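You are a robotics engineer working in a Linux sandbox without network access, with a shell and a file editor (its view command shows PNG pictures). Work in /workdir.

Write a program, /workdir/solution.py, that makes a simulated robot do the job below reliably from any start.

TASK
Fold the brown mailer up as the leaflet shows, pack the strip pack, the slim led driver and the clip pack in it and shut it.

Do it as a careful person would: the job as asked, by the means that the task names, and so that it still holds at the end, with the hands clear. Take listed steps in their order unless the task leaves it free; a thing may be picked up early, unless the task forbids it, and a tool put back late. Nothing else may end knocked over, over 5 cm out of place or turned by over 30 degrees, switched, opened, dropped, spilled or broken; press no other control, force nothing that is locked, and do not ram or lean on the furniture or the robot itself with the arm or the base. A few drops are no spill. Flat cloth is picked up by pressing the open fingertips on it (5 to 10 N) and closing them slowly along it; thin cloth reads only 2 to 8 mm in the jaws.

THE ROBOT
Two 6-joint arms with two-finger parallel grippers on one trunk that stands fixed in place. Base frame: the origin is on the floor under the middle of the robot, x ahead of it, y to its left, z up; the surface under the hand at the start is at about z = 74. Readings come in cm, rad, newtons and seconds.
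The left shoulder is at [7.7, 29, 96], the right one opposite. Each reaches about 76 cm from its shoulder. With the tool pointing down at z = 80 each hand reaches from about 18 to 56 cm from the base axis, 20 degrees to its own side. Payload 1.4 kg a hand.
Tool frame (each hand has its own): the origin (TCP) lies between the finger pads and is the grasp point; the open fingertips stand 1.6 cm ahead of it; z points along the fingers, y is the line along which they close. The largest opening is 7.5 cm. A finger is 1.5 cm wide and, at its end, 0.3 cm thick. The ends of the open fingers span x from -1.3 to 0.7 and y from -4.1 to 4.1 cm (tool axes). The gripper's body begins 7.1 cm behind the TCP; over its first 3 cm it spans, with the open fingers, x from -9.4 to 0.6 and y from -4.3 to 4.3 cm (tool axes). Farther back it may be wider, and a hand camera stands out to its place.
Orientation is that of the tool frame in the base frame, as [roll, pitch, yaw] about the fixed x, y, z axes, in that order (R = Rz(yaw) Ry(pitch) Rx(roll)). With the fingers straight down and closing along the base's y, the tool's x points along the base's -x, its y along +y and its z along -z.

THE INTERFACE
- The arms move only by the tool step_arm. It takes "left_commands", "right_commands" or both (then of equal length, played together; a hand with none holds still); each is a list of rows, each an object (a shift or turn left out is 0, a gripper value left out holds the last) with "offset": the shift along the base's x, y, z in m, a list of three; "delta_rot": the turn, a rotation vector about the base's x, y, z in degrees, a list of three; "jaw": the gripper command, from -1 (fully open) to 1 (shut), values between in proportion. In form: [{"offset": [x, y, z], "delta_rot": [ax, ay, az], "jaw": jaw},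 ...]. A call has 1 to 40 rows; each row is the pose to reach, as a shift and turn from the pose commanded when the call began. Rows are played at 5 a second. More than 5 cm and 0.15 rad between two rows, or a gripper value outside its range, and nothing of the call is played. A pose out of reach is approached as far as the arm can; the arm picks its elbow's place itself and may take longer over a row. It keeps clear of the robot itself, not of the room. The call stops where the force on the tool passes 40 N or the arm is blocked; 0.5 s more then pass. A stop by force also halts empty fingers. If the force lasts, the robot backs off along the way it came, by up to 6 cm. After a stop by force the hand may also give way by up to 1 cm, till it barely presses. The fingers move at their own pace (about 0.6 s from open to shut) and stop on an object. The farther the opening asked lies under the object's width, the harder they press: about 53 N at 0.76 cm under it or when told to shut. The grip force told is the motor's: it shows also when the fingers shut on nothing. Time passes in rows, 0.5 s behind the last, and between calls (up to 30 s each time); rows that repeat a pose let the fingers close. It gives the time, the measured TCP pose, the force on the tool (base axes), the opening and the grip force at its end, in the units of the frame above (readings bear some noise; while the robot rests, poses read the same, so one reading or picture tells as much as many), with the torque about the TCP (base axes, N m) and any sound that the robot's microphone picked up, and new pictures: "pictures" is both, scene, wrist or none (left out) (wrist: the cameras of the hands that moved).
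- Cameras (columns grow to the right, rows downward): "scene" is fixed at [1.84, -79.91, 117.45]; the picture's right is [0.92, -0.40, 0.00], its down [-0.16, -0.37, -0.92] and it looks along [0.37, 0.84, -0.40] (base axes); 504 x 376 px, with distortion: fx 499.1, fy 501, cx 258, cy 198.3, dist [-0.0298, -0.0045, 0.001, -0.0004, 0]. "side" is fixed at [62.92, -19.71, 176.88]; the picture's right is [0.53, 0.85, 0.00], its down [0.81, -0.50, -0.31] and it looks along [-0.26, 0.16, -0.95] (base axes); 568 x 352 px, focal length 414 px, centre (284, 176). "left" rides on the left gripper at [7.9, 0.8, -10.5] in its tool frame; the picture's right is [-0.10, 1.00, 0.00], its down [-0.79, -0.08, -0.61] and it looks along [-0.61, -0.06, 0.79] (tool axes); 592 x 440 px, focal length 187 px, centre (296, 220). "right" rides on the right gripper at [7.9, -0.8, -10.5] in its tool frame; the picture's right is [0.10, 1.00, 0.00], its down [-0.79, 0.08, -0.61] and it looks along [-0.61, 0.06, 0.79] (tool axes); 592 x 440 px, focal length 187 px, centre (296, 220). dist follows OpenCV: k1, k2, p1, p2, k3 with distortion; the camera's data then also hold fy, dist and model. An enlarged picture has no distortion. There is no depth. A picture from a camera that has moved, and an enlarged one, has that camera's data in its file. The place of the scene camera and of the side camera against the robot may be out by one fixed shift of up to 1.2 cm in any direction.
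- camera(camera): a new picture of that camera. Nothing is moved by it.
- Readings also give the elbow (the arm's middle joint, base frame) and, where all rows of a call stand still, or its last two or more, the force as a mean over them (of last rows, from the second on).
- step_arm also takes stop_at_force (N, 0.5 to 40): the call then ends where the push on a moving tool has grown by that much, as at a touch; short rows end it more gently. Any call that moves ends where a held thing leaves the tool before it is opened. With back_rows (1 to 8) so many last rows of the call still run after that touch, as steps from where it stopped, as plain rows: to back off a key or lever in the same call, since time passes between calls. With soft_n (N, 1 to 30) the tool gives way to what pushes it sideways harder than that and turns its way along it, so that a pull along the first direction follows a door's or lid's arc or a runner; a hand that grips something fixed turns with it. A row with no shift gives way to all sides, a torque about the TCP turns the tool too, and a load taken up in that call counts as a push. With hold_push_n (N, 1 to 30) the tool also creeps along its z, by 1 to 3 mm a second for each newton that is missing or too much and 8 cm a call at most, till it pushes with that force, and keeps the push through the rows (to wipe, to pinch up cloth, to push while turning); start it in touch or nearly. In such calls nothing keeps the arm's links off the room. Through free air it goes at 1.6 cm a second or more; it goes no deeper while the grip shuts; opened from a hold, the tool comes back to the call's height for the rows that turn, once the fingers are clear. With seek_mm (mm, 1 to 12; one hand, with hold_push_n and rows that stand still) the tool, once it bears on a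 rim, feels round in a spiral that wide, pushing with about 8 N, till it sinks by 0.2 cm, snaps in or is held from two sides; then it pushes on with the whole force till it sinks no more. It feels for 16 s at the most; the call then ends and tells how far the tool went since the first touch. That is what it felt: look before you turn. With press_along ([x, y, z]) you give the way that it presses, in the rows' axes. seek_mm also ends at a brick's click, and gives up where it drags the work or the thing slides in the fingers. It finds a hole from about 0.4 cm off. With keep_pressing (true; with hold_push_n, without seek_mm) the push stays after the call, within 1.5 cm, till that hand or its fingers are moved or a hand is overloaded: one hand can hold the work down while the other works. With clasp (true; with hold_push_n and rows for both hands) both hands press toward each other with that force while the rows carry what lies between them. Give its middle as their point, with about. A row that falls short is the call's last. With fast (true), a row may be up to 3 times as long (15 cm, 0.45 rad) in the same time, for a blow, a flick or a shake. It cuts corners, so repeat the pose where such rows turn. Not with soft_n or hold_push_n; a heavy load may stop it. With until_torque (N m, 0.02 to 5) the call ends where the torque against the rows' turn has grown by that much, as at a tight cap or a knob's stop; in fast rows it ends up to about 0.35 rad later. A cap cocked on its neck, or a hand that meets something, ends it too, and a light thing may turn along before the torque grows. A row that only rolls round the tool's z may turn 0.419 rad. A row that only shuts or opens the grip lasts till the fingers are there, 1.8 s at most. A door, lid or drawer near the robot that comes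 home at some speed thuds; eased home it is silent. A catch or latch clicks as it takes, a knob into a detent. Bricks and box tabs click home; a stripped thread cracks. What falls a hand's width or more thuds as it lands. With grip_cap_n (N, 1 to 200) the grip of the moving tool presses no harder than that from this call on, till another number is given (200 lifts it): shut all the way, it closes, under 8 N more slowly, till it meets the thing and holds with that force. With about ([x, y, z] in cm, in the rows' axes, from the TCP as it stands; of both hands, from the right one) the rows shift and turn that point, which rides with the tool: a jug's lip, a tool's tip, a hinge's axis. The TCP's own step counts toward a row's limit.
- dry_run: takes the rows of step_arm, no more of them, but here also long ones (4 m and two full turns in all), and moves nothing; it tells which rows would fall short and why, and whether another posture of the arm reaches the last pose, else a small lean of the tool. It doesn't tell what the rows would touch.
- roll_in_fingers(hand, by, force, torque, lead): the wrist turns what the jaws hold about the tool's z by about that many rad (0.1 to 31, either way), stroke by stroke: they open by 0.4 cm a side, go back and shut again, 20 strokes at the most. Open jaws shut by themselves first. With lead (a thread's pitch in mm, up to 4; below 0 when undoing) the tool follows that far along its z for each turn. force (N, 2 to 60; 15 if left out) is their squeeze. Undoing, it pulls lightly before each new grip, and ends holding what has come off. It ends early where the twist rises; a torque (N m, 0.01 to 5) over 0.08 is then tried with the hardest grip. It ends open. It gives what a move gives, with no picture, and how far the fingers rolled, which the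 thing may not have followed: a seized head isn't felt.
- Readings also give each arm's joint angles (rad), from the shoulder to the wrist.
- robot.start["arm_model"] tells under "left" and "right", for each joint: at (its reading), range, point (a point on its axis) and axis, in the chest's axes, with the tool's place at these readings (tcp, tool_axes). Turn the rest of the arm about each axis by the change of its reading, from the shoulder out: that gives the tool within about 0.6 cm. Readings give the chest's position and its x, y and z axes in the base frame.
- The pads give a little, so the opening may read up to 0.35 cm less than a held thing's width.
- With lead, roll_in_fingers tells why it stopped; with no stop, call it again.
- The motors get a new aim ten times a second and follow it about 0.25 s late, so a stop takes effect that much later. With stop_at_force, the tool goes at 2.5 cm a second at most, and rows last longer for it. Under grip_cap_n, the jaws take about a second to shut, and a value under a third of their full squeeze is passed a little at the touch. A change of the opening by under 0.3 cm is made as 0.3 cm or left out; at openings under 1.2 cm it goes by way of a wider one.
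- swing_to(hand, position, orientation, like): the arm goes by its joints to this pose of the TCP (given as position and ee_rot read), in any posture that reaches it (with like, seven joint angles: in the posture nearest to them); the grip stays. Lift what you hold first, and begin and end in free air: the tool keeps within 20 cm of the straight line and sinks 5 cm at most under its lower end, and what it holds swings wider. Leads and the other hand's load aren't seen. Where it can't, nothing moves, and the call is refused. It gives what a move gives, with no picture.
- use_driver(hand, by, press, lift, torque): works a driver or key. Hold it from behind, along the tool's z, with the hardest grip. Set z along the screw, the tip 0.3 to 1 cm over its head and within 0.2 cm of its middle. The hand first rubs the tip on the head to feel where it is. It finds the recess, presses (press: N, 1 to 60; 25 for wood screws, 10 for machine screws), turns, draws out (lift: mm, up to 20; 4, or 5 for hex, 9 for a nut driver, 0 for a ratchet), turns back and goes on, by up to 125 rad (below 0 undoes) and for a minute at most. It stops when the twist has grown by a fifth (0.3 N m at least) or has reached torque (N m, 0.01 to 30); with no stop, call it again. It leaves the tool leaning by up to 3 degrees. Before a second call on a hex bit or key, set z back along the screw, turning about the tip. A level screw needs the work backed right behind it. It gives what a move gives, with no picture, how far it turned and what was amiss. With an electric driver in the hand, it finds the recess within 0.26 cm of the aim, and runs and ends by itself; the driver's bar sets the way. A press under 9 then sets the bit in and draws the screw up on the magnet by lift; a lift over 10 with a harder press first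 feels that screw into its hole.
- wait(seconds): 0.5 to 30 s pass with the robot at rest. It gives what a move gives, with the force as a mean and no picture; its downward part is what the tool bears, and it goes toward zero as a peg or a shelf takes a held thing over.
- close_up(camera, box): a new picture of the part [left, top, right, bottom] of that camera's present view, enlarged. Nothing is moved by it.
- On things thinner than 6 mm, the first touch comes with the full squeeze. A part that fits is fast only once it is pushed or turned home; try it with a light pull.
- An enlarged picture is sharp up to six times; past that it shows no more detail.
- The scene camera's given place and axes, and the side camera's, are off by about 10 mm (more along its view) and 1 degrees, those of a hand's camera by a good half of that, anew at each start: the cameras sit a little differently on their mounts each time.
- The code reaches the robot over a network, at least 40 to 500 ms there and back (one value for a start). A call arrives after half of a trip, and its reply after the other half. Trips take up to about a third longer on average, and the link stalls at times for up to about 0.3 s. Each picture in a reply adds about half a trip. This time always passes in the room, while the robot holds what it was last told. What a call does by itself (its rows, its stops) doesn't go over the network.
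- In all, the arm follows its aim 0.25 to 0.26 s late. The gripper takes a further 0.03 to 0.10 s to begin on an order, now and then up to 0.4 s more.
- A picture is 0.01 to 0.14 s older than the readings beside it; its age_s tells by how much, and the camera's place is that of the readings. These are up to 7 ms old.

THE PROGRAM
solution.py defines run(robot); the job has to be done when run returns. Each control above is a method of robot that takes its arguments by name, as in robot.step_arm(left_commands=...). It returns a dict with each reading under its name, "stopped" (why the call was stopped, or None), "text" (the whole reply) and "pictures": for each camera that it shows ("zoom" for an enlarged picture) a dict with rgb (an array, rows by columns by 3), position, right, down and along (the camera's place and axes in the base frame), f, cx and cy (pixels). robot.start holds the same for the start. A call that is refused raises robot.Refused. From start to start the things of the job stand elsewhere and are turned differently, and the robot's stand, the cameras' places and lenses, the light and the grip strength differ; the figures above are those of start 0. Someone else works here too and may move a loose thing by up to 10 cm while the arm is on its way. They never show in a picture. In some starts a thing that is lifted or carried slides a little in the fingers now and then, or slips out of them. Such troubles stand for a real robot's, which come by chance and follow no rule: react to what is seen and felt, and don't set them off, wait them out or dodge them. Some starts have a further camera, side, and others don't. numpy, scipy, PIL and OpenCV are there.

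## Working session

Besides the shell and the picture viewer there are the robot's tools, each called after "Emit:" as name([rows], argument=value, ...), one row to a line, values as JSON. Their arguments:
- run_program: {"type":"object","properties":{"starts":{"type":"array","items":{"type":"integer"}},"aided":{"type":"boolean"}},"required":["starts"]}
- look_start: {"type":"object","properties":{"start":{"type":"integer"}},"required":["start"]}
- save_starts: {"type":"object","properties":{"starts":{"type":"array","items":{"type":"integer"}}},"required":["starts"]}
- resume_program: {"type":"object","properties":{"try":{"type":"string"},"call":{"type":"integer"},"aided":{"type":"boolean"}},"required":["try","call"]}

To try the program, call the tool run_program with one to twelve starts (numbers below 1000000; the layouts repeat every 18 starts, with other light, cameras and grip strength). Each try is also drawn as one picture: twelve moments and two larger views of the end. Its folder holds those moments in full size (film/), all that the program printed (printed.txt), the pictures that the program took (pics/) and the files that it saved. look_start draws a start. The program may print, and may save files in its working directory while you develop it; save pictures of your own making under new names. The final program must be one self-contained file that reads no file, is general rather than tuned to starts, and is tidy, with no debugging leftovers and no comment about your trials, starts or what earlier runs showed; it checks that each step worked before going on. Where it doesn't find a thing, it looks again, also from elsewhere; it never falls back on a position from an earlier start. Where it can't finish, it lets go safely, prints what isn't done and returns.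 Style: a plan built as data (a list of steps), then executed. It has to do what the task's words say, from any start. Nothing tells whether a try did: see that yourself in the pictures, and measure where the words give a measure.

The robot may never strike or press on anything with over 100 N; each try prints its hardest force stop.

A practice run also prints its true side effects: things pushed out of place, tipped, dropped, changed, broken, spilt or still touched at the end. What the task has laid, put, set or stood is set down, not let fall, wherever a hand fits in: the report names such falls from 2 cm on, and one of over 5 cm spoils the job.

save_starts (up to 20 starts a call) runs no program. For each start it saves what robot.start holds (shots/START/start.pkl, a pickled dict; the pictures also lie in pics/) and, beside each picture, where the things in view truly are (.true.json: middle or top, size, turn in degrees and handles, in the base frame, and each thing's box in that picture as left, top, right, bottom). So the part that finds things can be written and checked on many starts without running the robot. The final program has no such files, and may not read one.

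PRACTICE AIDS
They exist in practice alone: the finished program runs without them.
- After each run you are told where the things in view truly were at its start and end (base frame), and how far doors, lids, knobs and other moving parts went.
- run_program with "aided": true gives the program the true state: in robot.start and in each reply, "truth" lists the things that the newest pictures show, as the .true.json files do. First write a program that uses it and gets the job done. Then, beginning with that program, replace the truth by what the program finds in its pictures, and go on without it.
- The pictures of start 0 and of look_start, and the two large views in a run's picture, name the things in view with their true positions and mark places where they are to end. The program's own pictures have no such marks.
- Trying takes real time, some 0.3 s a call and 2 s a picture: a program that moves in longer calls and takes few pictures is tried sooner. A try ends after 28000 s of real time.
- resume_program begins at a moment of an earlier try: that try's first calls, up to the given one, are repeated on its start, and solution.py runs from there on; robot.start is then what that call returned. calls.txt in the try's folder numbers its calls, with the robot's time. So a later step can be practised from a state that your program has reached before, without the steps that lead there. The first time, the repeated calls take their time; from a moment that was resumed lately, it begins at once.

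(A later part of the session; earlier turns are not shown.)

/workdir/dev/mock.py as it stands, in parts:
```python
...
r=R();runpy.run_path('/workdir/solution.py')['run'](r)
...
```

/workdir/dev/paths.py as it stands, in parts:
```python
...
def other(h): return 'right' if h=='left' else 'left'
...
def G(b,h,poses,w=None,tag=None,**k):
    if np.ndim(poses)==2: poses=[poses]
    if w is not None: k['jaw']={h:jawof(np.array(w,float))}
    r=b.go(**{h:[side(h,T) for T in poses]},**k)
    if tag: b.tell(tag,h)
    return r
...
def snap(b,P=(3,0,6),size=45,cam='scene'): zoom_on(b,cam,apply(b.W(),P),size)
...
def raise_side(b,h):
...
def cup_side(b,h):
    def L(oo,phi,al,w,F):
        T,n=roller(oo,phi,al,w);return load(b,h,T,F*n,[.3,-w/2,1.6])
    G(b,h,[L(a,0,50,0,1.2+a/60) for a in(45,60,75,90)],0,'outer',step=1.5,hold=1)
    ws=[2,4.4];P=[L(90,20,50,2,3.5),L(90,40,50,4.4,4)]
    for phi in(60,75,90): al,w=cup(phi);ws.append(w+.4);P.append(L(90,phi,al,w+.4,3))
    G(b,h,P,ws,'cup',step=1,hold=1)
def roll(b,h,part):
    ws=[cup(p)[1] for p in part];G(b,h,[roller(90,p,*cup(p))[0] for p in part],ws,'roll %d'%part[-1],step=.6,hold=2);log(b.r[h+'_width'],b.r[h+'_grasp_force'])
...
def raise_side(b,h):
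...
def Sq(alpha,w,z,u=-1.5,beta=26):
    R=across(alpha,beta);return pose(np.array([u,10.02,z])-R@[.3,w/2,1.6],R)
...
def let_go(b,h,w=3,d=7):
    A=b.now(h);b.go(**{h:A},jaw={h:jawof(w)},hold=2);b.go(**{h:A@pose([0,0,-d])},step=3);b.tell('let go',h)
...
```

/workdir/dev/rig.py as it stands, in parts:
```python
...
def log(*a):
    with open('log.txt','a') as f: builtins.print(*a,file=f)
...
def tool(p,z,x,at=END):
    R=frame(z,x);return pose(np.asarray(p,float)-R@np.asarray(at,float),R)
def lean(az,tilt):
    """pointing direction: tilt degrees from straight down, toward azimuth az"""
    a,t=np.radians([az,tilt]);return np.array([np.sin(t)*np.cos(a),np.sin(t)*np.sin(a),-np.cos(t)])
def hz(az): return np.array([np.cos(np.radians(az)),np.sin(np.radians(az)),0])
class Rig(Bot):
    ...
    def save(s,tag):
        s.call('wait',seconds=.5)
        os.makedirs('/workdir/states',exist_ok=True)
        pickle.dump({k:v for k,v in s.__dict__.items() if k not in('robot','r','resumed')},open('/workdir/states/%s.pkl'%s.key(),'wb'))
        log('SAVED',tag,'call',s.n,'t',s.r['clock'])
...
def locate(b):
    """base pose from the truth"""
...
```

Emit:
resume_program(try="057_start2", call=88, aided=true)

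```text
start 2: the program ran to its end; ended at 281 s after 30 calls; force stops 0; side effects: mailer left front ear is still touched; mailer left back ear is still touched; picture: runs/061_start2/film.png
truly, at the start (base frame, cm): brown mailer middle [36.3, 6.1, 74.1], turned -97.0 degrees; strip pack middle [26.1, -25.4, 74.8], turned -113.0 degrees; brown mailer inside top [36.7, 6.0, 74.3], turned -97.0 degrees; slim led driver middle [41.6, 39.9, 74.9], turned -89.0 degrees; clip pack middle [58.9, 34.8, 74.8], turned 174.0 degrees; brown mailer right front ear middle [25.9, -4.9, 74.1], turned to -0.0 degrees (shut 90.0, open 0.0); blue plug middle [26.3, 65.8, 74.7], turned -90.0 degrees; brown mailer right outer wall middle [34.8, -7.0, 74.1], turned to -0.0 degrees (shut 90.0, open 0.0); brown mailer right wall top middle [34.4, -10.7, 74.1], turned to 0.0 degrees (shut 90.0, open 0.0); brown mailer right inner wall middle [33.9, -14.3, 74.1], turned to 0.0 degrees (shut 90.0, open 0.0); brown mailer front wall middle [27.2, 7.1, 74.1], turned to 0.0 degrees (shut 90.0, open 0.0); blue test lead middle [40.7, 65.7, 74.3]; brown mailer right back ear middle [44.0, -7.0, 74.1], turned to 0.0 degrees (shut 90.0, open 0.0); brown mailer back wall middle [45.5, 5.0, 74.1], turned to -0.0 degrees (shut 90.0, open 0.0); brown mailer left front ear middle [28.7, 19.2, 74.1], turned to -0.0 degrees (shut 90.0, open 0.0); brown mailer right lid wing middle [53.3, -7.2, 74.1], turned to 0.0 degrees (shut 90.0, open 0.0)
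truly, at the end (base frame, cm): brown mailer middle [40.2, 0.7, 74.2], turned -93.0 degrees; strip pack middle [25.9, -26.6, 74.8], turned -119.0 degrees; brown mailer inside top [40.6, 0.7, 74.3], turned -93.0 degrees; slim led driver middle [41.6, 39.9, 74.9], turned -89.0 degrees; clip pack middle [58.9, 34.8, 74.8], turned 174.0 degrees; brown mailer left front ear middle [37.4, 10.2, 77.4], turned to 92.5 degrees (shut 90.0, open 0.0); brown mailer left back ear middle [44.0, 9.9, 77.4], turned to 92.1 degrees (shut 90.0, open 0.0); brown mailer right wall top middle [39.8, -8.8, 81.0], turned to 69.3 degrees (shut 90.0, open 0.0); brown mailer left outer wall middle [40.8, 13.9, 74.2], turned to 0.2 degrees (shut 90.0, open 0.0); brown mailer right inner wall middle [39.8, -8.4, 77.8], turned to 109.4 degrees (shut 90.0, open 0.0); brown mailer right outer wall middle [39.7, -9.1, 77.5], turned to 89.9 degrees (shut 90.0, open 0.0); brown mailer right front ear middle [36.5, -8.6, 77.4], turned to 89.6 degrees (shut 90.0, open 0.0); brown mailer left wall top middle [41.0, 17.6, 74.2], turned to -0.0 degrees (shut 90.0, open 0.0); brown mailer right lid wing middle [45.8, -10.8, 86.6], turned to 0.0 degrees (shut 90.0, open 0.0); brown mailer right back ear middle [43.1, -9.0, 77.4], turned to 89.6 degrees (shut 90.0, open 0.0); brown mailer front wall middle [34.3, 1.0, 77.5], turned to 89.5 degrees (shut 90.0, open 0.0)
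truly, parts that move: brown mailer right front ear turns from 90 (shut) to 0 (open) degrees: -0 at the start, -0 to 91.5 on the way, 89.6 at the end; brown mailer right outer wall turns from 90 (shut) to 0 (open) degrees: -0 at the start, -0 to 90.4 on the way, 89.9 at the end; brown mailer right wall top turns from 90 (shut) to 0 (open) degrees: 0 at the start, 0 to 99.5 on the way, 69.3 at the end; brown mailer right inner wall turns from 90 (shut) to 0 (open) degrees: 0 at the start, 0 to 109.7 on the way, 109.4 at the end; brown mailer front wall turns from 90 (shut) to 0 (open) degrees: 0 at the start, 0 to 89.7 on the way, 89.5 at the end; brown mailer right back ear turns from 90 (shut) to 0 (open) degrees: 0 at the start, 0 to 90.8 on the way, 89.6 at the end; brown mailer back wall turns from 90 (shut) to 0 (open) degrees: -0 at the start, -0 to 89 on the way, 88.8 at the end; brown mailer left front ear turns from 90 (shut) to 0 (open) degrees: -0 at the start, -0 to 93 on the way, 92.5 at the end
```

```bash
cd /workdir && ./L 300; ./P zoom 2 1
```

```text
/workdir/runs/061_start2/
state off by [0.0, 0.02, 0.01, 0.02, -0.01, 0.02, 0.01]
resumed /workdir/states/222.7_38.38_15.65_83.17_33.62_-4.97_79.04.pkl
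box at [40.1, 0.1] -1.1
behind #89 t=226.6 left [14.05, 7.31, 15.81] lag [-0.18, 0.05, 0.15] F [-1.7, -0.1, 1.6] box [0.1, 0.0, 0.2] 0.0 0 {'Rfe': 92, 'front': 90, 'Rbe': 91, 'back': 74, 'Lbe': 90, 'Lfe': 92}
up #90 t=229.0 left [7.38, 7.28, 17.28] lag [-0.18, 0.01, -0.16] F [4.5, 0.5, -0.9] box [0.1, 0.0, 0.2] 0.0 0 {'Rfe': 92, 'front': 90, 'Rbe': 91, 'back': 89, 'Lbe': 90}
off #91 t=230.9 left [8.42, 13.34, 20.17] lag [-0.08, -0.04, -0.35] F [-2.4, -1.2, -1.1] box [0.1, 0.0, 0.2] 0.0 0 {'Rfe': 92, 'front': 90, 'Rbe': 91, 'back': 89, 'Lfe': 92}
box at [40.2, 0.08] -1.3
astride #93 t=236.4 left [0.84, 9.47, 1.25] lag [-0.16, -0.02, 0.05] F [-0.2, 0.5, 2.1] box [-0.0, 0.0, 0.1] 0.0 0 {'Lfe': 92, 'Lbe': 90, 'Rfe': 92, 'front': 90, 'Rbe': 91, 'back': 89}
ears #94 t=238.5 left [0.89, 9.48, 1.16] lag [-0.11, -0.01, -0.04] F [-1.9, 1.6, 1.6] box [-0.0, 0.0, 0.1] -1.0 0 {'Lfe': 90, 'Lbe': 90, 'Rfe': 92, 'front': 90, 'Rbe': 91, 'back': 89}
width 0.22
let go #96 t=241.2 right [-5.8, -9.12, 8.32] lag [0.08, -0.06, -0.34] F [1.7, 0.6, -2.1] box [-0.0, 0.0, 0.2] -1.0 0 {'Lfe': 90, 'Lbe': 90, 'Rfe': 92, 'front': 90, 'back': 89, 'Rbe': 91}
box at [40.22, 0.06] -1.5
SAVED ears held call 97 t 242.4
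lifted #98 t=246.2 left [0.68, 9.57, 3.41] lag [-0.27, 0.06, -0.29] F [2.6, -1.7, -2.4] box [-0.1, 0.1, 2.2] -1.0 1 {'Lfe': 90, 'Lbe': 90, 'front': 90, 'back': 89}
under #99 t=248.7 right [-2.42, -22.24, 0.5] lag [0.08, -0.24, -0.4] F [0.2, -3.0, -2.2] box [-0.1, 1.2, 1.9] -1.0 2 {'Lfe': 91, 'Lbe': 91, 'front': 90, 'back': 89, 'Router': 2}
outer #101 t=252.1 right [-1.28, -17.92, 8.15] lag [0.06, -0.13, -0.31] F [2.0, -1.3, -2.5] box [0.2, 0.7, 0.2] -1.0 0 {'Lfe': 93, 'Lbe': 92, 'Rinner': 8, 'Rtop': 9, 'Router': 37, 'front': 90, 'back': 89}
box at [40.4, 0.8] -1.8
outer #102 t=255.1 right [-1.53, -9.88, 11.58] lag [-0.07, -0.1, -0.29] F [-1.7, -1.2, 0.8] box [-0.2, -0.1, 0.2] -1.0 0 {'Rinner': 6, 'Lfe': 93, 'Lbe': 92, 'Rtop': 7, 'Router': 86, 'Rfe': 91, 'Rbe': 91, 'front': 90}
cup #103 t=258.2 right [-1.42, -7.89, 4.69] lag [0.28, 0.58, 0.4] F [0.1, 0.4, -1.2] box [-0.2, -0.1, 0.2] -1.0 0 {'Rtop': 75, 'Rfe': 91, 'Router': 90, 'Lfe': 93, 'Lbe': 92, 'Rinner': 12, 'Rbe': 91, 'front': 90}
roll 135 #104 t=260.6 right [-1.27, -8.06, 3.66] lag [0.03, 0.17, -0.02] F [-2.1, -2.3, 3.5] box [-0.2, -0.0, 0.1] -1.0 0 {'Rtop': 100, 'Router': 90, 'Rfe': 91, 'Rinner': 29, 'Lfe': 93, 'Lbe': 92, 'Rbe': 91, 'front': 90}
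4.06 1.8
deep #105 t=262.9 right [-0.9, -7.82, 1.51] lag [0.4, 0.13, 0.12] F [-0.5, -1.6, 2.9] box [-0.2, -0.1, 0.1] -1.0 0 {'Rinner': 47, 'Router': 90, 'Rfe': 90, 'Lfe': 93, 'Lbe': 92, 'Rtop': 99, 'Rbe': 90, 'front': 90, 'back': 89}
4.22 1.2
SAVED deep call 106 t 264.1
w 2.5 #107 t=266.0 right [-0.95, -8.62, 1.36] lag [0.36, 0.16, 0.2] F [-1.1, -2.8, 5.8] box [-0.2, -0.1, 0.1] -1.0 0 {'Rinner': 66, 'Router': 89, 'Rfe': 90, 'Lfe': 93, 'Lbe': 92, 'Rtop': 96, 'Rbe': 90, 'front': 90, 'back': 89}
2.6 7.8
  note #108: ['stopped in row 3 (right hand): the held thing left the tool; the commanded pose is now the measured one']
w 1.8 #109 t=269.1 right [-0.94, -9.01, 1.27] lag [0.36, 0.11, 0.15] F [1.9, 1.0, 3.9] box [-0.2, -0.0, 0.1] -1.0 0 {'Rinner': 96, 'Router': 89, 'Rfe': 90, 'Lfe': 93, 'Lbe': 92, 'Rtop': 75, 'Rbe': 90, 'front': 90, 'back': 89}
1.77 3.1
  note #110: ['stopped in row 3 (right hand): the held thing left the tool; the commanded pose is now the measured one']
w 1.1 #111 t=271.9 right [-1.2, -9.44, 1.18] lag [0.1, 0.04, 0.09] F [-0.4, -1.1, 0.8] box [-0.2, -0.1, 0.2] -1.0 0 {'Router': 90, 'Rinner': 110, 'Rfe': 90, 'Lfe': 93, 'Lbe': 92, 'Rtop': 69, 'Rbe': 90, 'front': 90, 'back': 89}
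1.08 0.1
down #112 t=273.9 right [-1.27, -9.45, 0.63] lag [0.03, 0.02, 0.14] F [-0.5, -0.9, 1.7] box [-0.2, -0.1, 0.2] -1.0 0 {'Rfe': 90, 'Router': 90, 'Rinner': 110, 'Lfe': 93, 'Lbe': 92, 'Rtop': 69, 'Rbe': 90, 'front': 90, 'back': 89}
1.08 0.0
ease #113 t=275.6 right [-1.24, -9.51, 1.01] lag [0.06, 0.01, -0.09] F [1.3, 0.6, -2.2] box [-0.2, -0.1, 0.2] -1.0 0 {'Rfe': 90, 'Router': 90, 'Rinner': 110, 'Lfe': 93, 'Lbe': 92, 'Rtop': 69, 'Rbe': 90, 'front': 90, 'back': 89}
open #114 t=277.5 right [-1.23, -9.51, 1.02] lag [0.07, 0.01, -0.08] F [0.7, 0.3, -1.7] box [-0.2, -0.1, 0.2] -1.0 0 {'Rfe': 90, 'Router': 90, 'Rinner': 110, 'Lfe': 92, 'Lbe': 92, 'Rtop': 69, 'Rbe': 90, 'front': 90, 'back': 89}
up #115 t=279.1 right [-1.22, -9.58, 8.93] lag [0.08, -0.06, -0.16] F [-0.8, -0.2, -2.7] box [-0.2, -0.1, 0.2] -1.0 0 {'Lfe': 92, 'Lbe': 92, 'Rtop': 69, 'Rinner': 109, 'Router': 90, 'Rfe': 90, 'Rbe': 90, 'front': 90}
SAVED right side call 118 t 281.0
['153_zoom.png']
```

View /workdir/runs/061_start2/film.png

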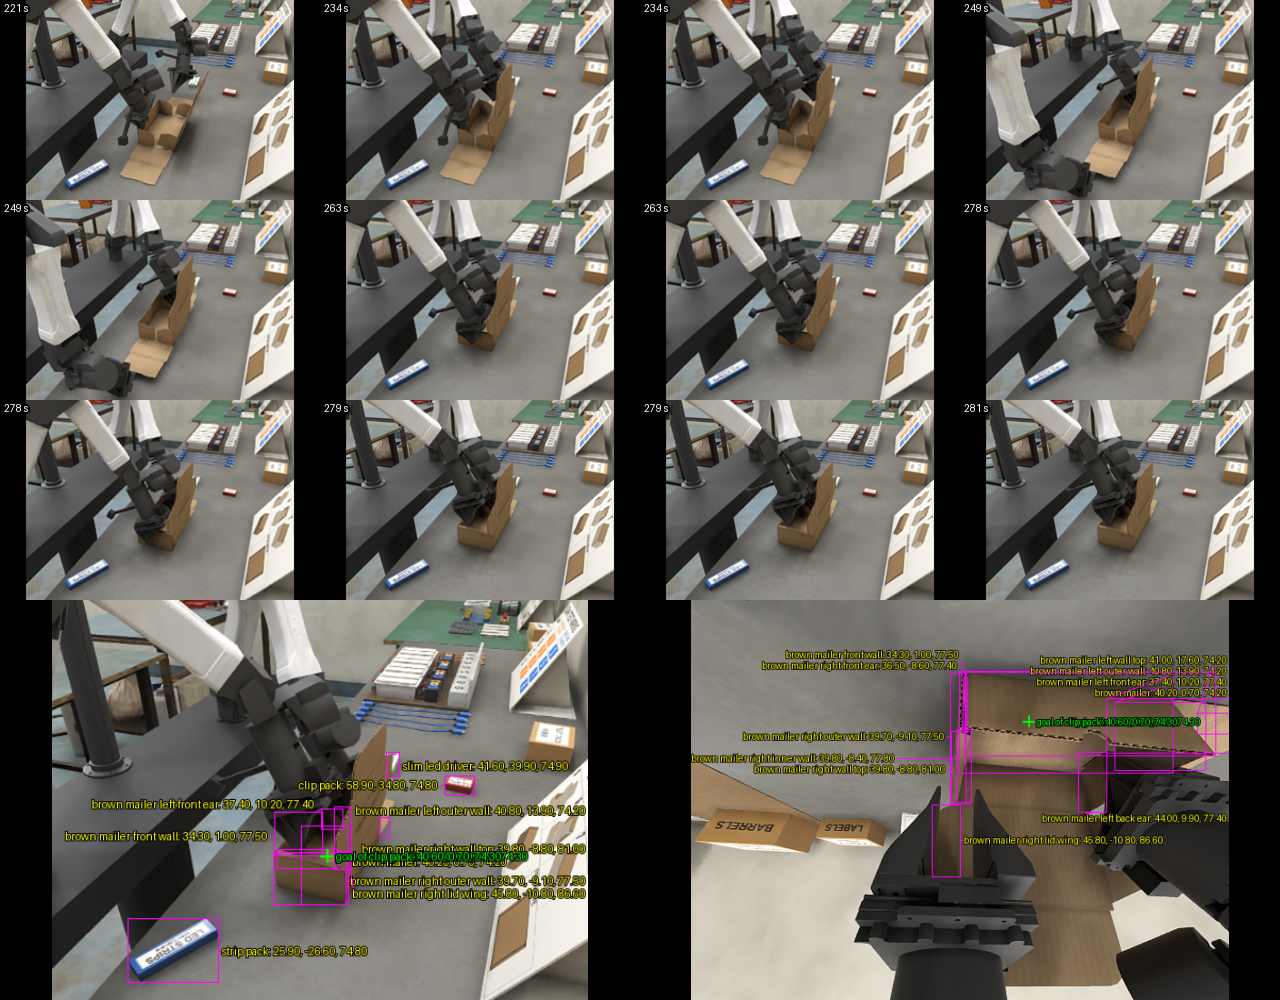

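```bash
cd /workdir
cat > solution.py <<'E'
import sys;sys.path.insert(0,'/workdir/dev')
from paths import *
@guarded
def run(b):
    o='left';h=other(o)
    locate(b)
    P=lambda z:tool([-.5,9.3,z],lean(0,20),hz(180))
    G(b,h,[P(9)],0,'over',hold=2)
    for z in(7.3,7.,6.7,6.4,6.): G(b,h,P(z),0,'z %.1f'%z,step=.3,hold=2)
    G(b,h,P(9),0,'up',hold=2);b.save('pressed')
    let_go(b,o);snap(b,(0,-6,4))
E
python3 dev/mock.py 281.0
```

```text
mock time 14 []
```

Emit:
resume_program(try="061_start2", call=118, aided=true)

```text
start 2: the program ran to its end; ended at 297 s after 12 calls; force stops 0; side effects: none; picture: runs/062_start2/film.png
truly, at the start (base frame, cm): brown mailer middle [36.3, 6.1, 74.1], turned -97.0 degrees; strip pack middle [26.1, -25.4, 74.8], turned -113.0 degrees; brown mailer inside top [36.7, 6.0, 74.3], turned -97.0 degrees; slim led driver middle [41.6, 39.9, 74.9], turned -89.0 degrees; clip pack middle [58.9, 34.8, 74.8], turned 174.0 degrees; brown mailer right front ear middle [25.9, -4.9, 74.1], turned to -0.0 degrees (shut 90.0, open 0.0); blue plug middle [26.3, 65.8, 74.7], turned -90.0 degrees; brown mailer right outer wall middle [34.8, -7.0, 74.1], turned to -0.0 degrees (shut 90.0, open 0.0); brown mailer right wall top middle [34.4, -10.7, 74.1], turned to 0.0 degrees (shut 90.0, open 0.0); brown mailer right inner wall middle [33.9, -14.3, 74.1], turned to 0.0 degrees (shut 90.0, open 0.0); brown mailer front wall middle [27.2, 7.1, 74.1], turned to 0.0 degrees (shut 90.0, open 0.0); blue test lead middle [40.7, 65.7, 74.3]; brown mailer right back ear middle [44.0, -7.0, 74.1], turned to 0.0 degrees (shut 90.0, open 0.0); brown mailer back wall middle [45.5, 5.0, 74.1], turned to -0.0 degrees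 (shut 90.0, open 0.0); brown mailer left front ear middle [28.7, 19.2, 74.1], turned to -0.0 degrees (shut 90.0, open 0.0); brown mailer right lid wing middle [53.3, -7.2, 74.1], turned to 0.0 degrees (shut 90.0, open 0.0)
truly, at the end (base frame, cm): brown mailer middle [40.3, 0.7, 74.1], turned -93.0 degrees; strip pack middle [25.9, -26.6, 74.8], turned -119.0 degrees; brown mailer inside top [40.7, 0.7, 74.3], turned -93.0 degrees; slim led driver middle [41.6, 39.9, 74.9], turned -89.0 degrees; clip pack middle [58.9, 34.8, 74.8], turned 174.0 degrees; brown mailer right wall top middle [39.8, -8.8, 81.0], turned to 69.4 degrees (shut 90.0, open 0.0); brown mailer left front ear middle [37.1, 10.3, 77.7], turned to 92.2 degrees (shut 90.0, open 0.0); brown mailer right inner wall middle [39.8, -8.4, 77.8], turned to 108.9 degrees (shut 90.0, open 0.0); brown mailer right outer wall middle [39.8, -9.1, 77.5], turned to 89.9 degrees (shut 90.0, open 0.0); brown mailer right front ear middle [36.1, -8.6, 77.7], turned to 89.5 degrees (shut 90.0, open 0.0); brown mailer right lid wing middle [45.9, -10.8, 86.6], turned to 0.0 degrees (shut 90.0, open 0.0); brown mailer right back ear middle [43.1, -9.0, 77.4], turned to 89.6 degrees (shut 90.0, open 0.0); brown mailer left back ear middle [44.1, 10.0, 77.4], turned to 90.6 degrees (shut 90.0, open 0.0); brown mailer left outer wall middle [41.0, 13.9, 74.2], turned to 0.1 degrees (shut 90.0, open 0.0); brown mailer front wall middle [34.0, 1.0, 77.4], turned to 82.6 degrees (shut 90.0, open 0.0); brown mailer left lid wing middle [47.0, 11.5, 86.6], turned to 0.0 degrees (shut 90.0, open 0.0)
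truly, parts that move: brown mailer right front ear turns from 90 (shut) to 0 (open) degrees: -0 at the start, -0 to 91.5 on the way, 89.5 at the end; brown mailer right outer wall turns from 90 (shut) to 0 (open) degrees: -0 at the start, -0 to 90.4 on the way, 89.9 at the end; brown mailer right wall top turns from 90 (shut) to 0 (open) degrees: 0 at the start, 0 to 99.5 on the way, 69.4 at the end; brown mailer right inner wall turns from 90 (shut) to 0 (open) degrees: 0 at the start, 0 to 109.7 on the way, 108.9 at the end; brown mailer front wall turns from 90 (shut) to 0 (open) degrees: 0 at the start, 0 to 89.7 on the way, 82.6 at the end; brown mailer right back ear turns from 90 (shut) to 0 (open) degrees: 0 at the start, 0 to 90.8 on the way, 89.6 at the end; brown mailer back wall turns from 90 (shut) to 0 (open) degrees: -0 at the start, -0 to 89 on the way, 88.8 at the end; brown mailer left front ear turns from 90 (shut) to 0 (open) degrees: -0 at the start, -0 to 93 on the way, 92.2 at the end
```

```bash
cd /workdir && ./L 300; ./P zoom 2 1
```

```text
/workdir/runs/062_start2/
state off by [0.0, 0.0, 0.02, -0.01, -0.01, 0.01, 0.03]
resumed /workdir/states/281.0_40.29_9.4_77.01_37.98_-7.61_85.3.pkl
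box at [40.2, 0.7] -2.9
over #119 t=282.3 right [-0.33, -9.33, 9.13] lag [0.17, -0.03, 0.13] F [-1.2, -1.2, 0.2] box [0.0, 0.0, 0.2] -0.0 0 {'Lfe': 92, 'Lbe': 92, 'Rtop': 69, 'Rinner': 109, 'Router': 90, 'Rfe': 90, 'Rbe': 90, 'front': 90}
z 7.3 #120 t=284.6 right [-0.47, -9.4, 7.41] lag [0.03, -0.1, 0.11] F [-0.1, 0.0, 1.2] box [0.0, 0.0, 0.2] -0.0 0 {'Rtop': 69, 'Lfe': 92, 'Lbe': 92, 'Rinner': 109, 'Router': 90, 'Rfe': 90, 'Rbe': 90, 'front': 90}
z 7.0 #121 t=286.2 right [-0.51, -9.41, 7.15] lag [-0.01, -0.11, 0.15] F [-0.5, 0.1, 1.3] box [0.0, 0.0, 0.2] -0.0 0 {'Rtop': 69, 'Lfe': 92, 'Lbe': 92, 'Rinner': 109, 'Router': 90, 'Rfe': 90, 'Rbe': 90, 'front': 90}
z 6.7 #122 t=287.7 right [-0.49, -9.44, 7.01] lag [0.01, -0.14, 0.31] F [-2.4, -2.2, 7.1] box [0.0, 0.0, 0.2] -0.0 0 {'Rtop': 70, 'Lfe': 92, 'Lbe': 92, 'Rinner': 109, 'Router': 90, 'Rfe': 90, 'Rbe': 90, 'front': 90}
z 6.4 #123 t=289.2 right [-0.49, -9.47, 6.95] lag [0.01, -0.17, 0.55] F [-1.7, -1.3, 12.8] box [0.0, 0.0, 0.2] -0.0 0 {'Rtop': 70, 'Lfe': 92, 'Lbe': 92, 'Rinner': 109, 'Router': 90, 'Rfe': 90, 'Rbe': 90, 'front': 90}
z 6.0 #124 t=290.8 right [-0.55, -9.43, 6.86] lag [-0.05, -0.13, 0.86] F [-2.2, -1.6, 21.3] box [0.0, 0.0, 0.2] -0.0 0 {'Rtop': 70, 'Lfe': 92, 'Lbe': 92, 'Rinner': 109, 'Router': 90, 'Rfe': 90, 'Rbe': 90, 'front': 90}
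up #125 t=292.3 right [-0.4, -9.31, 8.85] lag [0.1, -0.01, -0.15] F [0.2, -0.4, -1.8] box [0.0, 0.0, 0.2] -0.0 0 {'Lfe': 92, 'Lbe': 92, 'Rtop': 70, 'Rinner': 109, 'Router': 90, 'Rfe': 90, 'Rbe': 90, 'front': 90}
SAVED pressed call 126 t 293.5
let go #128 t=296.2 left [-3.3, 9.19, 6.85] lag [-0.06, 0.19, -0.1] F [2.7, -2.9, -0.9] box [0.1, 0.0, 0.1] -0.0 0 {'Rtop': 69, 'Lfe': 92, 'Rinner': 109, 'Router': 90, 'Rfe': 90, 'Rbe': 90, 'Lbe': 91, 'front': 83}
['168_zoom.png']
```

```bash
cd /workdir && cat > solution.py <<'E'
import sys;sys.path.insert(0,'/workdir/dev')
from paths import *
@guarded
def run(b):
    o='left';h=other(o)
    say=lambda:log(b.r[h+'_width'],b.r[h+'_grasp_force'])
    locate(b)
    Q=lambda z:tool([-1,9.5,z],lean(0,26),hz(180))
    G(b,h,[Q(8),Q(1)],3,'astride',hold=1)
    for w in(1.3,.9,.6,.2): G(b,h,Q(1),w,'w %.1f'%w,hold=4);say()
    G(b,h,Q(.4),.2,'down',hold=3,step=.3);say()
    G(b,h,Q(1),3,'open',hold=3);G(b,h,Q(9),3,'up');b.save('squeezed')
    P=lambda z:tool([-.5,9.3,z],lean(0,20),hz(180))
    G(b,h,[P(9)],0,'over',hold=2)
    for z in(7.,6.5,6.): G(b,h,P(z),0,'z %.1f'%z,step=.3,hold=2)
    G(b,h,P(9),0,'up',hold=2);b.save('pressed')
    let_go(b,o);snap(b,(0,-6,4))
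E
python3 dev/mock.py 281.0
```

```text
mock time 24 []
```

Emit:
resume_program(try="061_start2", call=118, aided=true)

```text
start 2: the program ran to its end; ended at 316 s after 20 calls; force stops 0; side effects: none; picture: runs/063_start2/film.png
truly, at the start (base frame, cm): brown mailer middle [36.3, 6.1, 74.1], turned -97.0 degrees; strip pack middle [26.1, -25.4, 74.8], turned -113.0 degrees; brown mailer inside top [36.7, 6.0, 74.3], turned -97.0 degrees; slim led driver middle [41.6, 39.9, 74.9], turned -89.0 degrees; clip pack middle [58.9, 34.8, 74.8], turned 174.0 degrees; brown mailer right front ear middle [25.9, -4.9, 74.1], turned to -0.0 degrees (shut 90.0, open 0.0); blue plug middle [26.3, 65.8, 74.7], turned -90.0 degrees; brown mailer right outer wall middle [34.8, -7.0, 74.1], turned to -0.0 degrees (shut 90.0, open 0.0); brown mailer right wall top middle [34.4, -10.7, 74.1], turned to 0.0 degrees (shut 90.0, open 0.0); brown mailer right inner wall middle [33.9, -14.3, 74.1], turned to 0.0 degrees (shut 90.0, open 0.0); brown mailer front wall middle [27.2, 7.1, 74.1], turned to 0.0 degrees (shut 90.0, open 0.0); blue test lead middle [40.7, 65.7, 74.3]; brown mailer right back ear middle [44.0, -7.0, 74.1], turned to 0.0 degrees (shut 90.0, open 0.0); brown mailer back wall middle [45.5, 5.0, 74.1], turned to -0.0 degrees (shut 90.0, open 0.0); brown mailer left front ear middle [28.7, 19.2, 74.1], turned to -0.0 degrees (shut 90.0, open 0.0); brown mailer right lid wing middle [53.3, -7.2, 74.1], turned to 0.0 degrees (shut 90.0, open 0.0)
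truly, at the end (base frame, cm): brown mailer middle [40.2, 0.6, 74.1], turned -93.0 degrees; strip pack middle [25.9, -26.6, 74.8], turned -119.0 degrees; brown mailer inside top [40.6, 0.6, 74.3], turned -93.0 degrees; slim led driver middle [41.6, 39.9, 74.9], turned -89.0 degrees; clip pack middle [58.9, 34.8, 74.8], turned 174.0 degrees; brown mailer right wall top middle [39.8, -8.9, 80.9], turned to 88.1 degrees (shut 90.0, open 0.0); brown mailer left front ear middle [37.4, 10.2, 77.4], turned to 92.2 degrees (shut 90.0, open 0.0); brown mailer right inner wall middle [39.8, -8.5, 77.6], turned to 91.3 degrees (shut 90.0, open 0.0); brown mailer right outer wall middle [39.7, -9.2, 77.5], turned to 89.6 degrees (shut 90.0, open 0.0); brown mailer right front ear middle [36.5, -8.7, 77.4], turned to 89.5 degrees (shut 90.0, open 0.0); brown mailer right lid wing middle [45.9, -10.9, 86.6], turned to 0.0 degrees (shut 90.0, open 0.0); brown mailer right back ear middle [43.1, -9.0, 77.4], turned to 89.5 degrees (shut 90.0, open 0.0); brown mailer left back ear middle [44.1, 9.9, 77.4], turned to 90.6 degrees (shut 90.0, open 0.0); brown mailer left outer wall middle [40.9, 13.8, 74.2], turned to 0.2 degrees (shut 90.0, open 0.0); brown mailer front wall middle [34.3, 0.9, 77.5], turned to 89.3 degrees (shut 90.0, open 0.0); brown mailer left lid wing middle [47.0, 11.5, 86.6], turned to 0.0 degrees (shut 90.0, open 0.0)
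truly, parts that move: brown mailer right front ear turns from 90 (shut) to 0 (open) degrees: -0 at the start, -0 to 90 on the way, 89.5 at the end; brown mailer right outer wall turns from 90 (shut) to 0 (open) degrees: -0 at the start, -0 to 90.4 on the way, 89.6 at the end; brown mailer right wall top turns from 90 (shut) to 0 (open) degrees: 0 at the start, 0 to 89.1 on the way, 88.1 at the end; brown mailer right inner wall turns from 90 (shut) to 0 (open) degrees: 0 at the start, 0 to 109.4 on the way, 91.3 at the end; brown mailer front wall turns from 90 (shut) to 0 (open) degrees: 0 at the start, 0 to 89.5 on the way, 89.3 at the end; brown mailer right back ear turns from 90 (shut) to 0 (open) degrees: 0 at the start, 0 to 89.5 on the way, 89.5 at the end; brown mailer back wall turns from 90 (shut) to 0 (open) degrees: -0 at the start, -0 to 88.8 on the way, 88.6 at the end; brown mailer left front ear turns from 90 (shut) to 0 (open) degrees: -0 at the start, -0 to 92.5 on the way, 92.2 at the end
```

```bash
cd /workdir && ./L 300; ./P zoom 2 1
```

```text
/workdir/runs/063_start2/
state off by [0.0, 0.0, 0.02, -0.01, -0.01, 0.01, 0.03]
resumed /workdir/states/281.0_40.29_9.4_77.01_37.98_-7.61_85.3.pkl
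box at [40.2, 0.7] -2.9
astride #119 t=282.7 right [-0.97, -9.45, 1.05] lag [0.03, 0.05, 0.05] F [0.9, -0.7, 2.9] box [0.0, 0.0, 0.2] -0.0 0 {'Rfe': 90, 'Router': 90, 'Rinner': 109, 'Lfe': 92, 'Lbe': 92, 'Rtop': 69, 'front': 90, 'back': 89}
w 1.3 #120 t=284.6 right [-0.95, -9.55, 0.99] lag [0.05, -0.05, -0.01] F [0.2, 0.1, 1.0] box [0.0, 0.0, 0.2] -0.0 0 {'Rfe': 90, 'Router': 90, 'Rinner': 109, 'Lfe': 92, 'Lbe': 92, 'Rtop': 69, 'front': 90, 'back': 89}
1.3 0.0
  note #121: ['stopped in row 5 (right hand): the held thing left the tool; the commanded pose is now the measured one']
w 0.9 #122 t=288.4 right [-1.08, -9.5, 0.97] lag [-0.08, -0.0, -0.03] F [-1.1, -1.2, -0.3] box [0.0, -0.1, 0.2] -0.0 0 {'Rfe': 90, 'Router': 90, 'Rinner': 101, 'Lfe': 92, 'Lbe': 92, 'Rtop': 78, 'front': 89, 'back': 89}
1.27 0.2
w 0.6 #123 t=290.1 right [-1.1, -9.51, 0.97] lag [-0.1, -0.01, -0.03] F [-1.0, -1.5, -0.1] box [0.0, -0.1, 0.2] -0.0 0 {'Rfe': 90, 'Router': 90, 'Rinner': 101, 'Lfe': 92, 'Lbe': 92, 'Rtop': 79, 'front': 89, 'back': 89}
0.87 29.8
w 0.2 #124 t=296.6 right [-1.1, -9.51, 0.97] lag [-0.1, -0.01, -0.03] F [-0.7, -1.1, -0.1] box [0.0, -0.1, 0.2] -0.0 0 {'Rfe': 90, 'Router': 90, 'Rinner': 101, 'Lfe': 92, 'Lbe': 92, 'Rtop': 79, 'front': 89, 'back': 89}
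0.87 29.8
down #125 t=298.6 right [-1.11, -9.54, 0.82] lag [-0.11, -0.04, 0.42] F [-4.3, -3.5, 14.1] box [0.0, 0.0, 0.2] -0.0 0 {'Rfe': 90, 'Router': 90, 'Rinner': 101, 'Lfe': 92, 'Lbe': 92, 'Rtop': 79, 'front': 89, 'back': 89}
0.87 29.9
open #126 t=300.1 right [-1.12, -9.51, 0.9] lag [-0.12, -0.01, -0.1] F [1.1, 0.6, -2.2] box [0.0, -0.1, 0.2] -0.0 0 {'Rfe': 90, 'Router': 90, 'Rinner': 100, 'Lfe': 92, 'Lbe': 92, 'Rtop': 79, 'front': 89, 'back': 89}
up #127 t=301.6 right [-1.11, -9.59, 8.84] lag [-0.11, -0.09, -0.16] F [1.3, 1.5, -1.7] box [0.0, -0.1, 0.2] -0.0 0 {'Lfe': 92, 'Lbe': 92, 'Rtop': 79, 'Rinner': 100, 'Rfe': 90, 'Router': 90, 'front': 89, 'back': 89}
SAVED squeezed call 128 t 302.8
over #129 t=304.2 right [-0.44, -9.36, 9.09] lag [0.06, -0.06, 0.09] F [-2.3, -1.6, 0.3] box [0.0, -0.1, 0.2] -0.0 0 {'Lfe': 92, 'Lbe': 92, 'Rtop': 79, 'Rinner': 100, 'Router': 90, 'Rfe': 90, 'front': 89, 'back': 89}
z 7.0 #130 t=306.7 right [-0.53, -9.42, 7.17] lag [-0.03, -0.12, 0.17] F [-0.3, -0.2, 1.2] box [0.0, -0.1, 0.1] -0.0 0 {'Rtop': 79, 'Lfe': 92, 'Lbe': 92, 'Rinner': 100, 'Router': 90, 'Rfe': 90, 'front': 89, 'back': 89}
  note #131: ['heard: click, click']
z 6.5 #131 t=308.2 right [-0.51, -9.33, 6.89] lag [-0.01, -0.03, 0.39] F [-0.1, 0.7, 8.4] box [0.0, -0.1, 0.2] -0.0 0 {'Rtop': 81, 'Lfe': 92, 'Lbe': 92, 'Rinner': 98, 'Router': 90, 'Rfe': 90, 'front': 89, 'back': 89}
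z 6.0 #132 t=309.8 right [-0.58, -9.27, 6.69] lag [-0.08, 0.03, 0.69] F [-2.0, -1.2, 16.9] box [0.0, -0.1, 0.2] -0.0 0 {'Rtop': 89, 'Lfe': 92, 'Lbe': 92, 'Rinner': 91, 'Router': 90, 'Rfe': 90, 'front': 89, 'back': 89}
up #133 t=311.3 right [-0.58, -9.32, 8.88] lag [-0.08, -0.02, -0.12] F [0.3, 0.2, -1.8] box [0.0, -0.1, 0.1] -0.0 0 {'Lfe': 92, 'Lbe': 92, 'Rtop': 88, 'Rinner': 91, 'Router': 90, 'Rfe': 90, 'front': 89, 'back': 89}
SAVED pressed call 134 t 312.5
let go #136 t=315.2 left [-3.17, 9.2, 6.87] lag [0.06, 0.21, -0.09] F [2.8, -0.6, -2.0] box [0.0, -0.1, 0.1] -0.0 0 {'Rtop': 88, 'Lfe': 92, 'Rinner': 91, 'Router': 90, 'Rfe': 90, 'Lbe': 91, 'front': 89}
['178_zoom.png']
```

```bash
cd /workdir
cat >> dev/paths.py <<'E'
def astride(z,u=-1): return tool([u,9.5,z],lean(0,26),hz(180))
def lock_side(b,h):
    say=lambda:log(b.r[h+'_width'],b.r[h+'_grasp_force'])
    raise_side(b,h);locate(b);cup_side(b,h);roll(b,h,(105,120,135))
    G(b,h,[Sq(15,4.6,1.6),Sq(8,4.2,1.0)],[4.6,4.2],'deep',step=.5)
    G(b,h,[Sq(2*(w-1),w,1.) for w in(3,2,.9)],[3,2,.9],'squeeze',step=.3);say()
    G(b,h,Sq(0,.9,1.),0,'shut',hold=1);say()
    G(b,h,Sq(0,.9,1.),3,'open');G(b,h,astride(9),3,'up',step=3)
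    P=lambda z:tool([-.5,9.3,z],lean(0,20),hz(180))
    G(b,h,[P(8.5)],0,'over',hold=2);G(b,h,[P(7.3),P(5.9)],0,'press',step=.4,hold=2);G(b,h,P(9),0,'up')
E
cat > solution.py <<'E'
import sys;sys.path.insert(0,'/workdir/dev')
from paths import *
@guarded
def run(b):
    h='left';o=other(h)
    locate(b)
    G(b,o,astride(9),3,hold=1);G(b,o,astride(3),3);G(b,o,astride(3),0,'holds',hold=1);log(b.r[o+'_width'])
    let_go(b,h);locate(b)
    lock_side(b,h);let_go(b,o,3,8);locate(b);snap(b,(0,0,4));b.save('both sides')
E
python3 dev/mock.py 312.5
```

```text
mock time 37 []
```

Emit:
resume_program(try="063_start2", call=134, aided=true)

```text
start 2: the program ran to its end; ended at 353 s after 25 calls; force stops 0; side effects: none; picture: runs/064_start2/film.png
truly, at the start (base frame, cm): brown mailer middle [36.3, 6.1, 74.1], turned -97.0 degrees; strip pack middle [26.1, -25.4, 74.8], turned -113.0 degrees; brown mailer inside top [36.7, 6.0, 74.3], turned -97.0 degrees; slim led driver middle [41.6, 39.9, 74.9], turned -89.0 degrees; clip pack middle [58.9, 34.8, 74.8], turned 174.0 degrees; brown mailer right front ear middle [25.9, -4.9, 74.1], turned to -0.0 degrees (shut 90.0, open 0.0); blue plug middle [26.3, 65.8, 74.7], turned -90.0 degrees; brown mailer right outer wall middle [34.8, -7.0, 74.1], turned to -0.0 degrees (shut 90.0, open 0.0); brown mailer right wall top middle [34.4, -10.7, 74.1], turned to 0.0 degrees (shut 90.0, open 0.0); brown mailer right inner wall middle [33.9, -14.3, 74.1], turned to 0.0 degrees (shut 90.0, open 0.0); brown mailer front wall middle [27.2, 7.1, 74.1], turned to 0.0 degrees (shut 90.0, open 0.0); blue test lead middle [40.7, 65.7, 74.3]; brown mailer right back ear middle [44.0, -7.0, 74.1], turned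 to 0.0 degrees (shut 90.0, open 0.0); brown mailer back wall middle [45.5, 5.0, 74.1], turned to -0.0 degrees (shut 90.0, open 0.0); brown mailer left front ear middle [28.7, 19.2, 74.1], turned to -0.0 degrees (shut 90.0, open 0.0); brown mailer right lid wing middle [53.3, -7.2, 74.1], turned to 0.0 degrees (shut 90.0, open 0.0)
truly, at the end (base frame, cm): brown mailer middle [40.2, 0.2, 74.1], turned -93.0 degrees; strip pack middle [25.9, -26.6, 74.8], turned -119.0 degrees; brown mailer inside top [40.6, 0.1, 74.3], turned -93.0 degrees; slim led driver middle [41.6, 39.9, 74.9], turned -89.0 degrees; clip pack middle [58.9, 34.8, 74.8], turned 174.0 degrees; brown mailer left wall top middle [40.8, 9.7, 80.8], turned to 93.1 degrees (shut 90.0, open 0.0); brown mailer left inner wall middle [40.8, 9.3, 77.5], turned to 86.3 degrees (shut 90.0, open 0.0); brown mailer left outer wall middle [40.8, 10.0, 77.5], turned to 89.6 degrees (shut 90.0, open 0.0); brown mailer right wall top middle [39.7, -9.3, 80.9], turned to 87.7 degrees (shut 90.0, open 0.0); brown mailer left front ear middle [37.5, 9.8, 77.4], turned to 89.5 degrees (shut 90.0, open 0.0); brown mailer left lid wing middle [47.0, 11.0, 86.6], turned to 0.0 degrees (shut 90.0, open 0.0); brown mailer right front ear middle [36.4, -9.2, 77.4], turned to 89.5 degrees (shut 90.0, open 0.0); brown mailer right inner wall middle [39.7, -9.0, 77.6], turned to 91.6 degrees (shut 90.0, open 0.0); brown mailer right outer wall middle [39.7, -9.7, 77.5], turned to 89.6 degrees (shut 90.0, open 0.0); brown mailer right lid wing middle [45.7, -11.4, 86.6], turned to 0.0 degrees (shut 90.0, open 0.0); brown mailer lid middle [46.4, -0.2, 86.6], turned to -0.1 degrees (shut 90.0, open 0.0)
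truly, parts that move: brown mailer right front ear turns from 90 (shut) to 0 (open) degrees: -0 at the start, -0 to 90 on the way, 89.5 at the end; brown mailer right outer wall turns from 90 (shut) to 0 (open) degrees: -0 at the start, -0 to 90.4 on the way, 89.6 at the end; brown mailer right wall top turns from 90 (shut) to 0 (open) degrees: 0 at the start, 0 to 89.5 on the way, 87.7 at the end; brown mailer right inner wall turns from 90 (shut) to 0 (open) degrees: 0 at the start, 0 to 109.4 on the way, 91.6 at the end; brown mailer front wall turns from 90 (shut) to 0 (open) degrees: 0 at the start, 0 to 89.5 on the way, 89 at the end; brown mailer right back ear turns from 90 (shut) to 0 (open) degrees: 0 at the start, 0 to 0 on the way, 0 at the end; brown mailer back wall turns from 90 (shut) to 0 (open) degrees: -0 at the start, -0 to 88.8 on the way, 88.6 at the end; brown mailer left front ear turns from 90 (shut) to 0 (open) degrees: -0 at the start, -0 to 92.5 on the way, 89.5 at the end
```

```bash
cd /workdir && ./L 280; ./P zoom 2 1
```

```text
/workdir/runs/064_start2/
state off by [0.0, 0.0, 0.0, 0.0, -0.04, 0.02, 0.03]
resumed /workdir/states/312.5_40.31_9.34_77.03_38.46_-7.49_85.18.pkl
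box at [40.2, 0.64] -2.8
holds #137 t=316.3 right [-1.1, -9.47, 3.12] lag [-0.1, 0.03, 0.12] F [-0.5, -0.7, 1.6] box [0.0, -0.0, 0.2] -0.0 0 {'Rfe': 90, 'Rinner': 92, 'Router': 90, 'Rtop': 88, 'Lfe': 92, 'Lbe': 92, 'front': 89, 'back': 89}
0.87
let go #139 t=319.0 left [-3.13, 9.26, 6.92] lag [0.09, 0.22, -0.05] F [2.6, -1.4, -1.5] box [0.0, -0.0, 0.2] -0.0 0 {'Rfe': 90, 'Rinner': 92, 'Router': 90, 'Rtop': 88, 'Lfe': 92, 'Lbe': 90, 'front': 89}
box at [40.2, 0.6] -2.9
lifted #140 t=321.3 right [-1.2, -9.55, 5.29] lag [-0.22, -0.09, -0.21] F [1.3, 1.5, -2.6] box [-0.2, -0.1, 2.2] -0.0 1 {'Rfe': 90, 'Rinner': 92, 'Router': 90, 'Rtop': 88, 'front': 89, 'back': 89}
under #141 t=323.7 left [-2.39, 22.54, 0.7] lag [0.11, 0.54, -0.2] F [1.0, 2.8, -2.0] box [-0.2, -0.9, 2.0] -0.0 2 {'Rfe': 90, 'Rinner': 92, 'Router': 90, 'Rtop': 88, 'front': 89, 'Louter': 2, 'back': 89}
outer #143 t=326.9 left [-1.24, 18.29, 8.28] lag [0.13, 0.51, -0.18] F [-0.6, 1.0, -2.2] box [0.1, -0.8, 0.2] -1.0 0 {'Rfe': 90, 'Rinner': 91, 'Router': 90, 'Rtop': 89, 'Linner': 9, 'Ltop': 10, 'front': 89, 'Louter': 35, 'back': 89, 'Lfe': 92}
box at [40.28, -0.2] -3.8
outer #144 t=329.7 left [-1.52, 10.21, 11.68] lag [-0.01, 0.44, -0.14] F [1.4, 1.6, -2.0] box [-0.1, 0.2, 0.2] 1.0 0 {'Rfe': 90, 'Rinner': 92, 'Router': 90, 'Rtop': 89, 'Linner': 6, 'Ltop': 6, 'Louter': 86, 'Lfe': 92, 'front': 89, 'Lbe': 90}
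cup #145 t=332.6 left [-1.46, 8.28, 4.82] lag [0.18, -0.13, 0.46] F [-0.3, -0.5, -0.5] box [-0.1, 0.2, 0.2] 1.0 0 {'Rfe': 90, 'Ltop': 76, 'Rinner': 92, 'Router': 90, 'Rtop': 89, 'Lfe': 92, 'Louter': 90, 'Linner': 12, 'Lbe': 90, 'front': 89}
roll 135 #146 t=335.0 left [-1.19, 8.27, 3.88] lag [0.12, 0.04, 0.2] F [-0.1, 1.3, 1.2] box [0.0, 0.2, 0.2] 1.0 0 {'Rfe': 90, 'Rinner': 92, 'Router': 90, 'Ltop': 100, 'Lfe': 92, 'Rtop': 89, 'Louter': 90, 'Linner': 30, 'Lbe': 90, 'front': 89}
3.97 1.2
deep #147 t=336.9 left [-0.82, 8.06, 1.75] lag [0.48, 0.11, 0.36] F [-3.2, 1.8, 3.6] box [0.0, 0.2, 0.2] 1.0 0 {'Linner': 49, 'Rfe': 90, 'Louter': 90, 'Rinner': 92, 'Lfe': 91, 'Router': 90, 'Rtop': 89, 'Ltop': 99, 'Lbe': 90, 'front': 89, 'back': 89}
squeeze #148 t=338.9 left [-0.83, 9.49, 1.5] lag [0.47, -0.08, 0.41] F [-4.2, 2.7, 7.5] box [-0.1, 0.1, 0.1] 1.0 0 {'Louter': 90, 'Linner': 110, 'Lfe': 90, 'Rfe': 90, 'Rinner': 91, 'Router': 90, 'Rtop': 89, 'Ltop': 69, 'Lbe': 90, 'front': 89}
0.99 11.0
shut #149 t=340.0 left [-0.86, 9.65, 1.45] lag [0.44, 0.08, 0.36] F [-2.5, 1.2, 6.3] box [-0.1, 0.2, 0.1] 1.0 0 {'Louter': 90, 'Linner': 104, 'Lfe': 90, 'Rfe': 90, 'Rinner': 92, 'Router': 90, 'Rtop': 89, 'Ltop': 76, 'Lbe': 90, 'front': 89}
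0.84 50.5
open #150 t=342.0 left [-0.78, 9.69, 1.52] lag [0.52, 0.12, 0.43] F [-0.0, 0.0, -0.2] box [-0.1, 0.2, 0.1] 1.0 0 {'Louter': 90, 'Linner': 101, 'Lfe': 90, 'Rfe': 90, 'Rinner': 92, 'Router': 90, 'Rtop': 89, 'Ltop': 78, 'Lbe': 90, 'front': 89}
up #151 t=343.3 left [-1.05, 9.83, 8.9] lag [-0.05, 0.33, -0.1] F [0.8, -0.2, -2.3] box [-0.1, 0.3, 0.2] 1.0 0 {'Rfe': 90, 'Rinner': 92, 'Router': 90, 'Rtop': 89, 'Ltop': 79, 'Linner': 101, 'Louter': 90, 'Lfe': 90, 'Lbe': 90, 'front': 89}
over #152 t=344.7 left [-0.44, 9.55, 8.66] lag [0.06, 0.25, 0.16] F [-2.9, 1.2, 0.1] box [-0.1, 0.4, 0.2] 1.0 0 {'Rfe': 90, 'Rinner': 92, 'Router': 90, 'Rtop': 89, 'Ltop': 79, 'Linner': 100, 'Louter': 90, 'Lfe': 90, 'Lbe': 90, 'front': 89}
  note #153: ['heard: click, click']
press #153 t=347.4 left [-0.54, 9.54, 6.78] lag [-0.04, 0.24, 0.88] F [-3.6, 0.1, 21.5] box [-0.1, 0.4, 0.2] 1.0 0 {'Ltop': 94, 'Rfe': 90, 'Rinner': 92, 'Router': 90, 'Rtop': 89, 'Linner': 86, 'Louter': 90, 'Lfe': 90, 'Lbe': 90, 'front': 89}
up #154 t=348.5 left [-0.48, 9.57, 8.82] lag [0.02, 0.27, -0.18] F [-0.4, 0.2, -1.9] box [-0.1, 0.4, 0.1] 1.0 0 {'Rfe': 90, 'Rinner': 92, 'Router': 90, 'Rtop': 89, 'Ltop': 93, 'Linner': 86, 'Louter': 90, 'Lfe': 90, 'Lbe': 90, 'front': 89}
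let go #156 t=351.4 right [-4.61, -9.12, 10.15] lag [-0.04, -0.09, -0.16] F [0.1, 1.0, -1.2] box [-0.1, 0.4, 0.1] 1.0 0 {'Ltop': 93, 'Linner': 86, 'Louter': 90, 'Rtop': 88, 'Lfe': 90, 'Lbe': 90, 'Rfe': 90, 'Rinner': 92, 'Router': 90}
box at [40.23, 0.17] -3.2
SAVED both sides call 159 t 353.3
['201_zoom.png']
```

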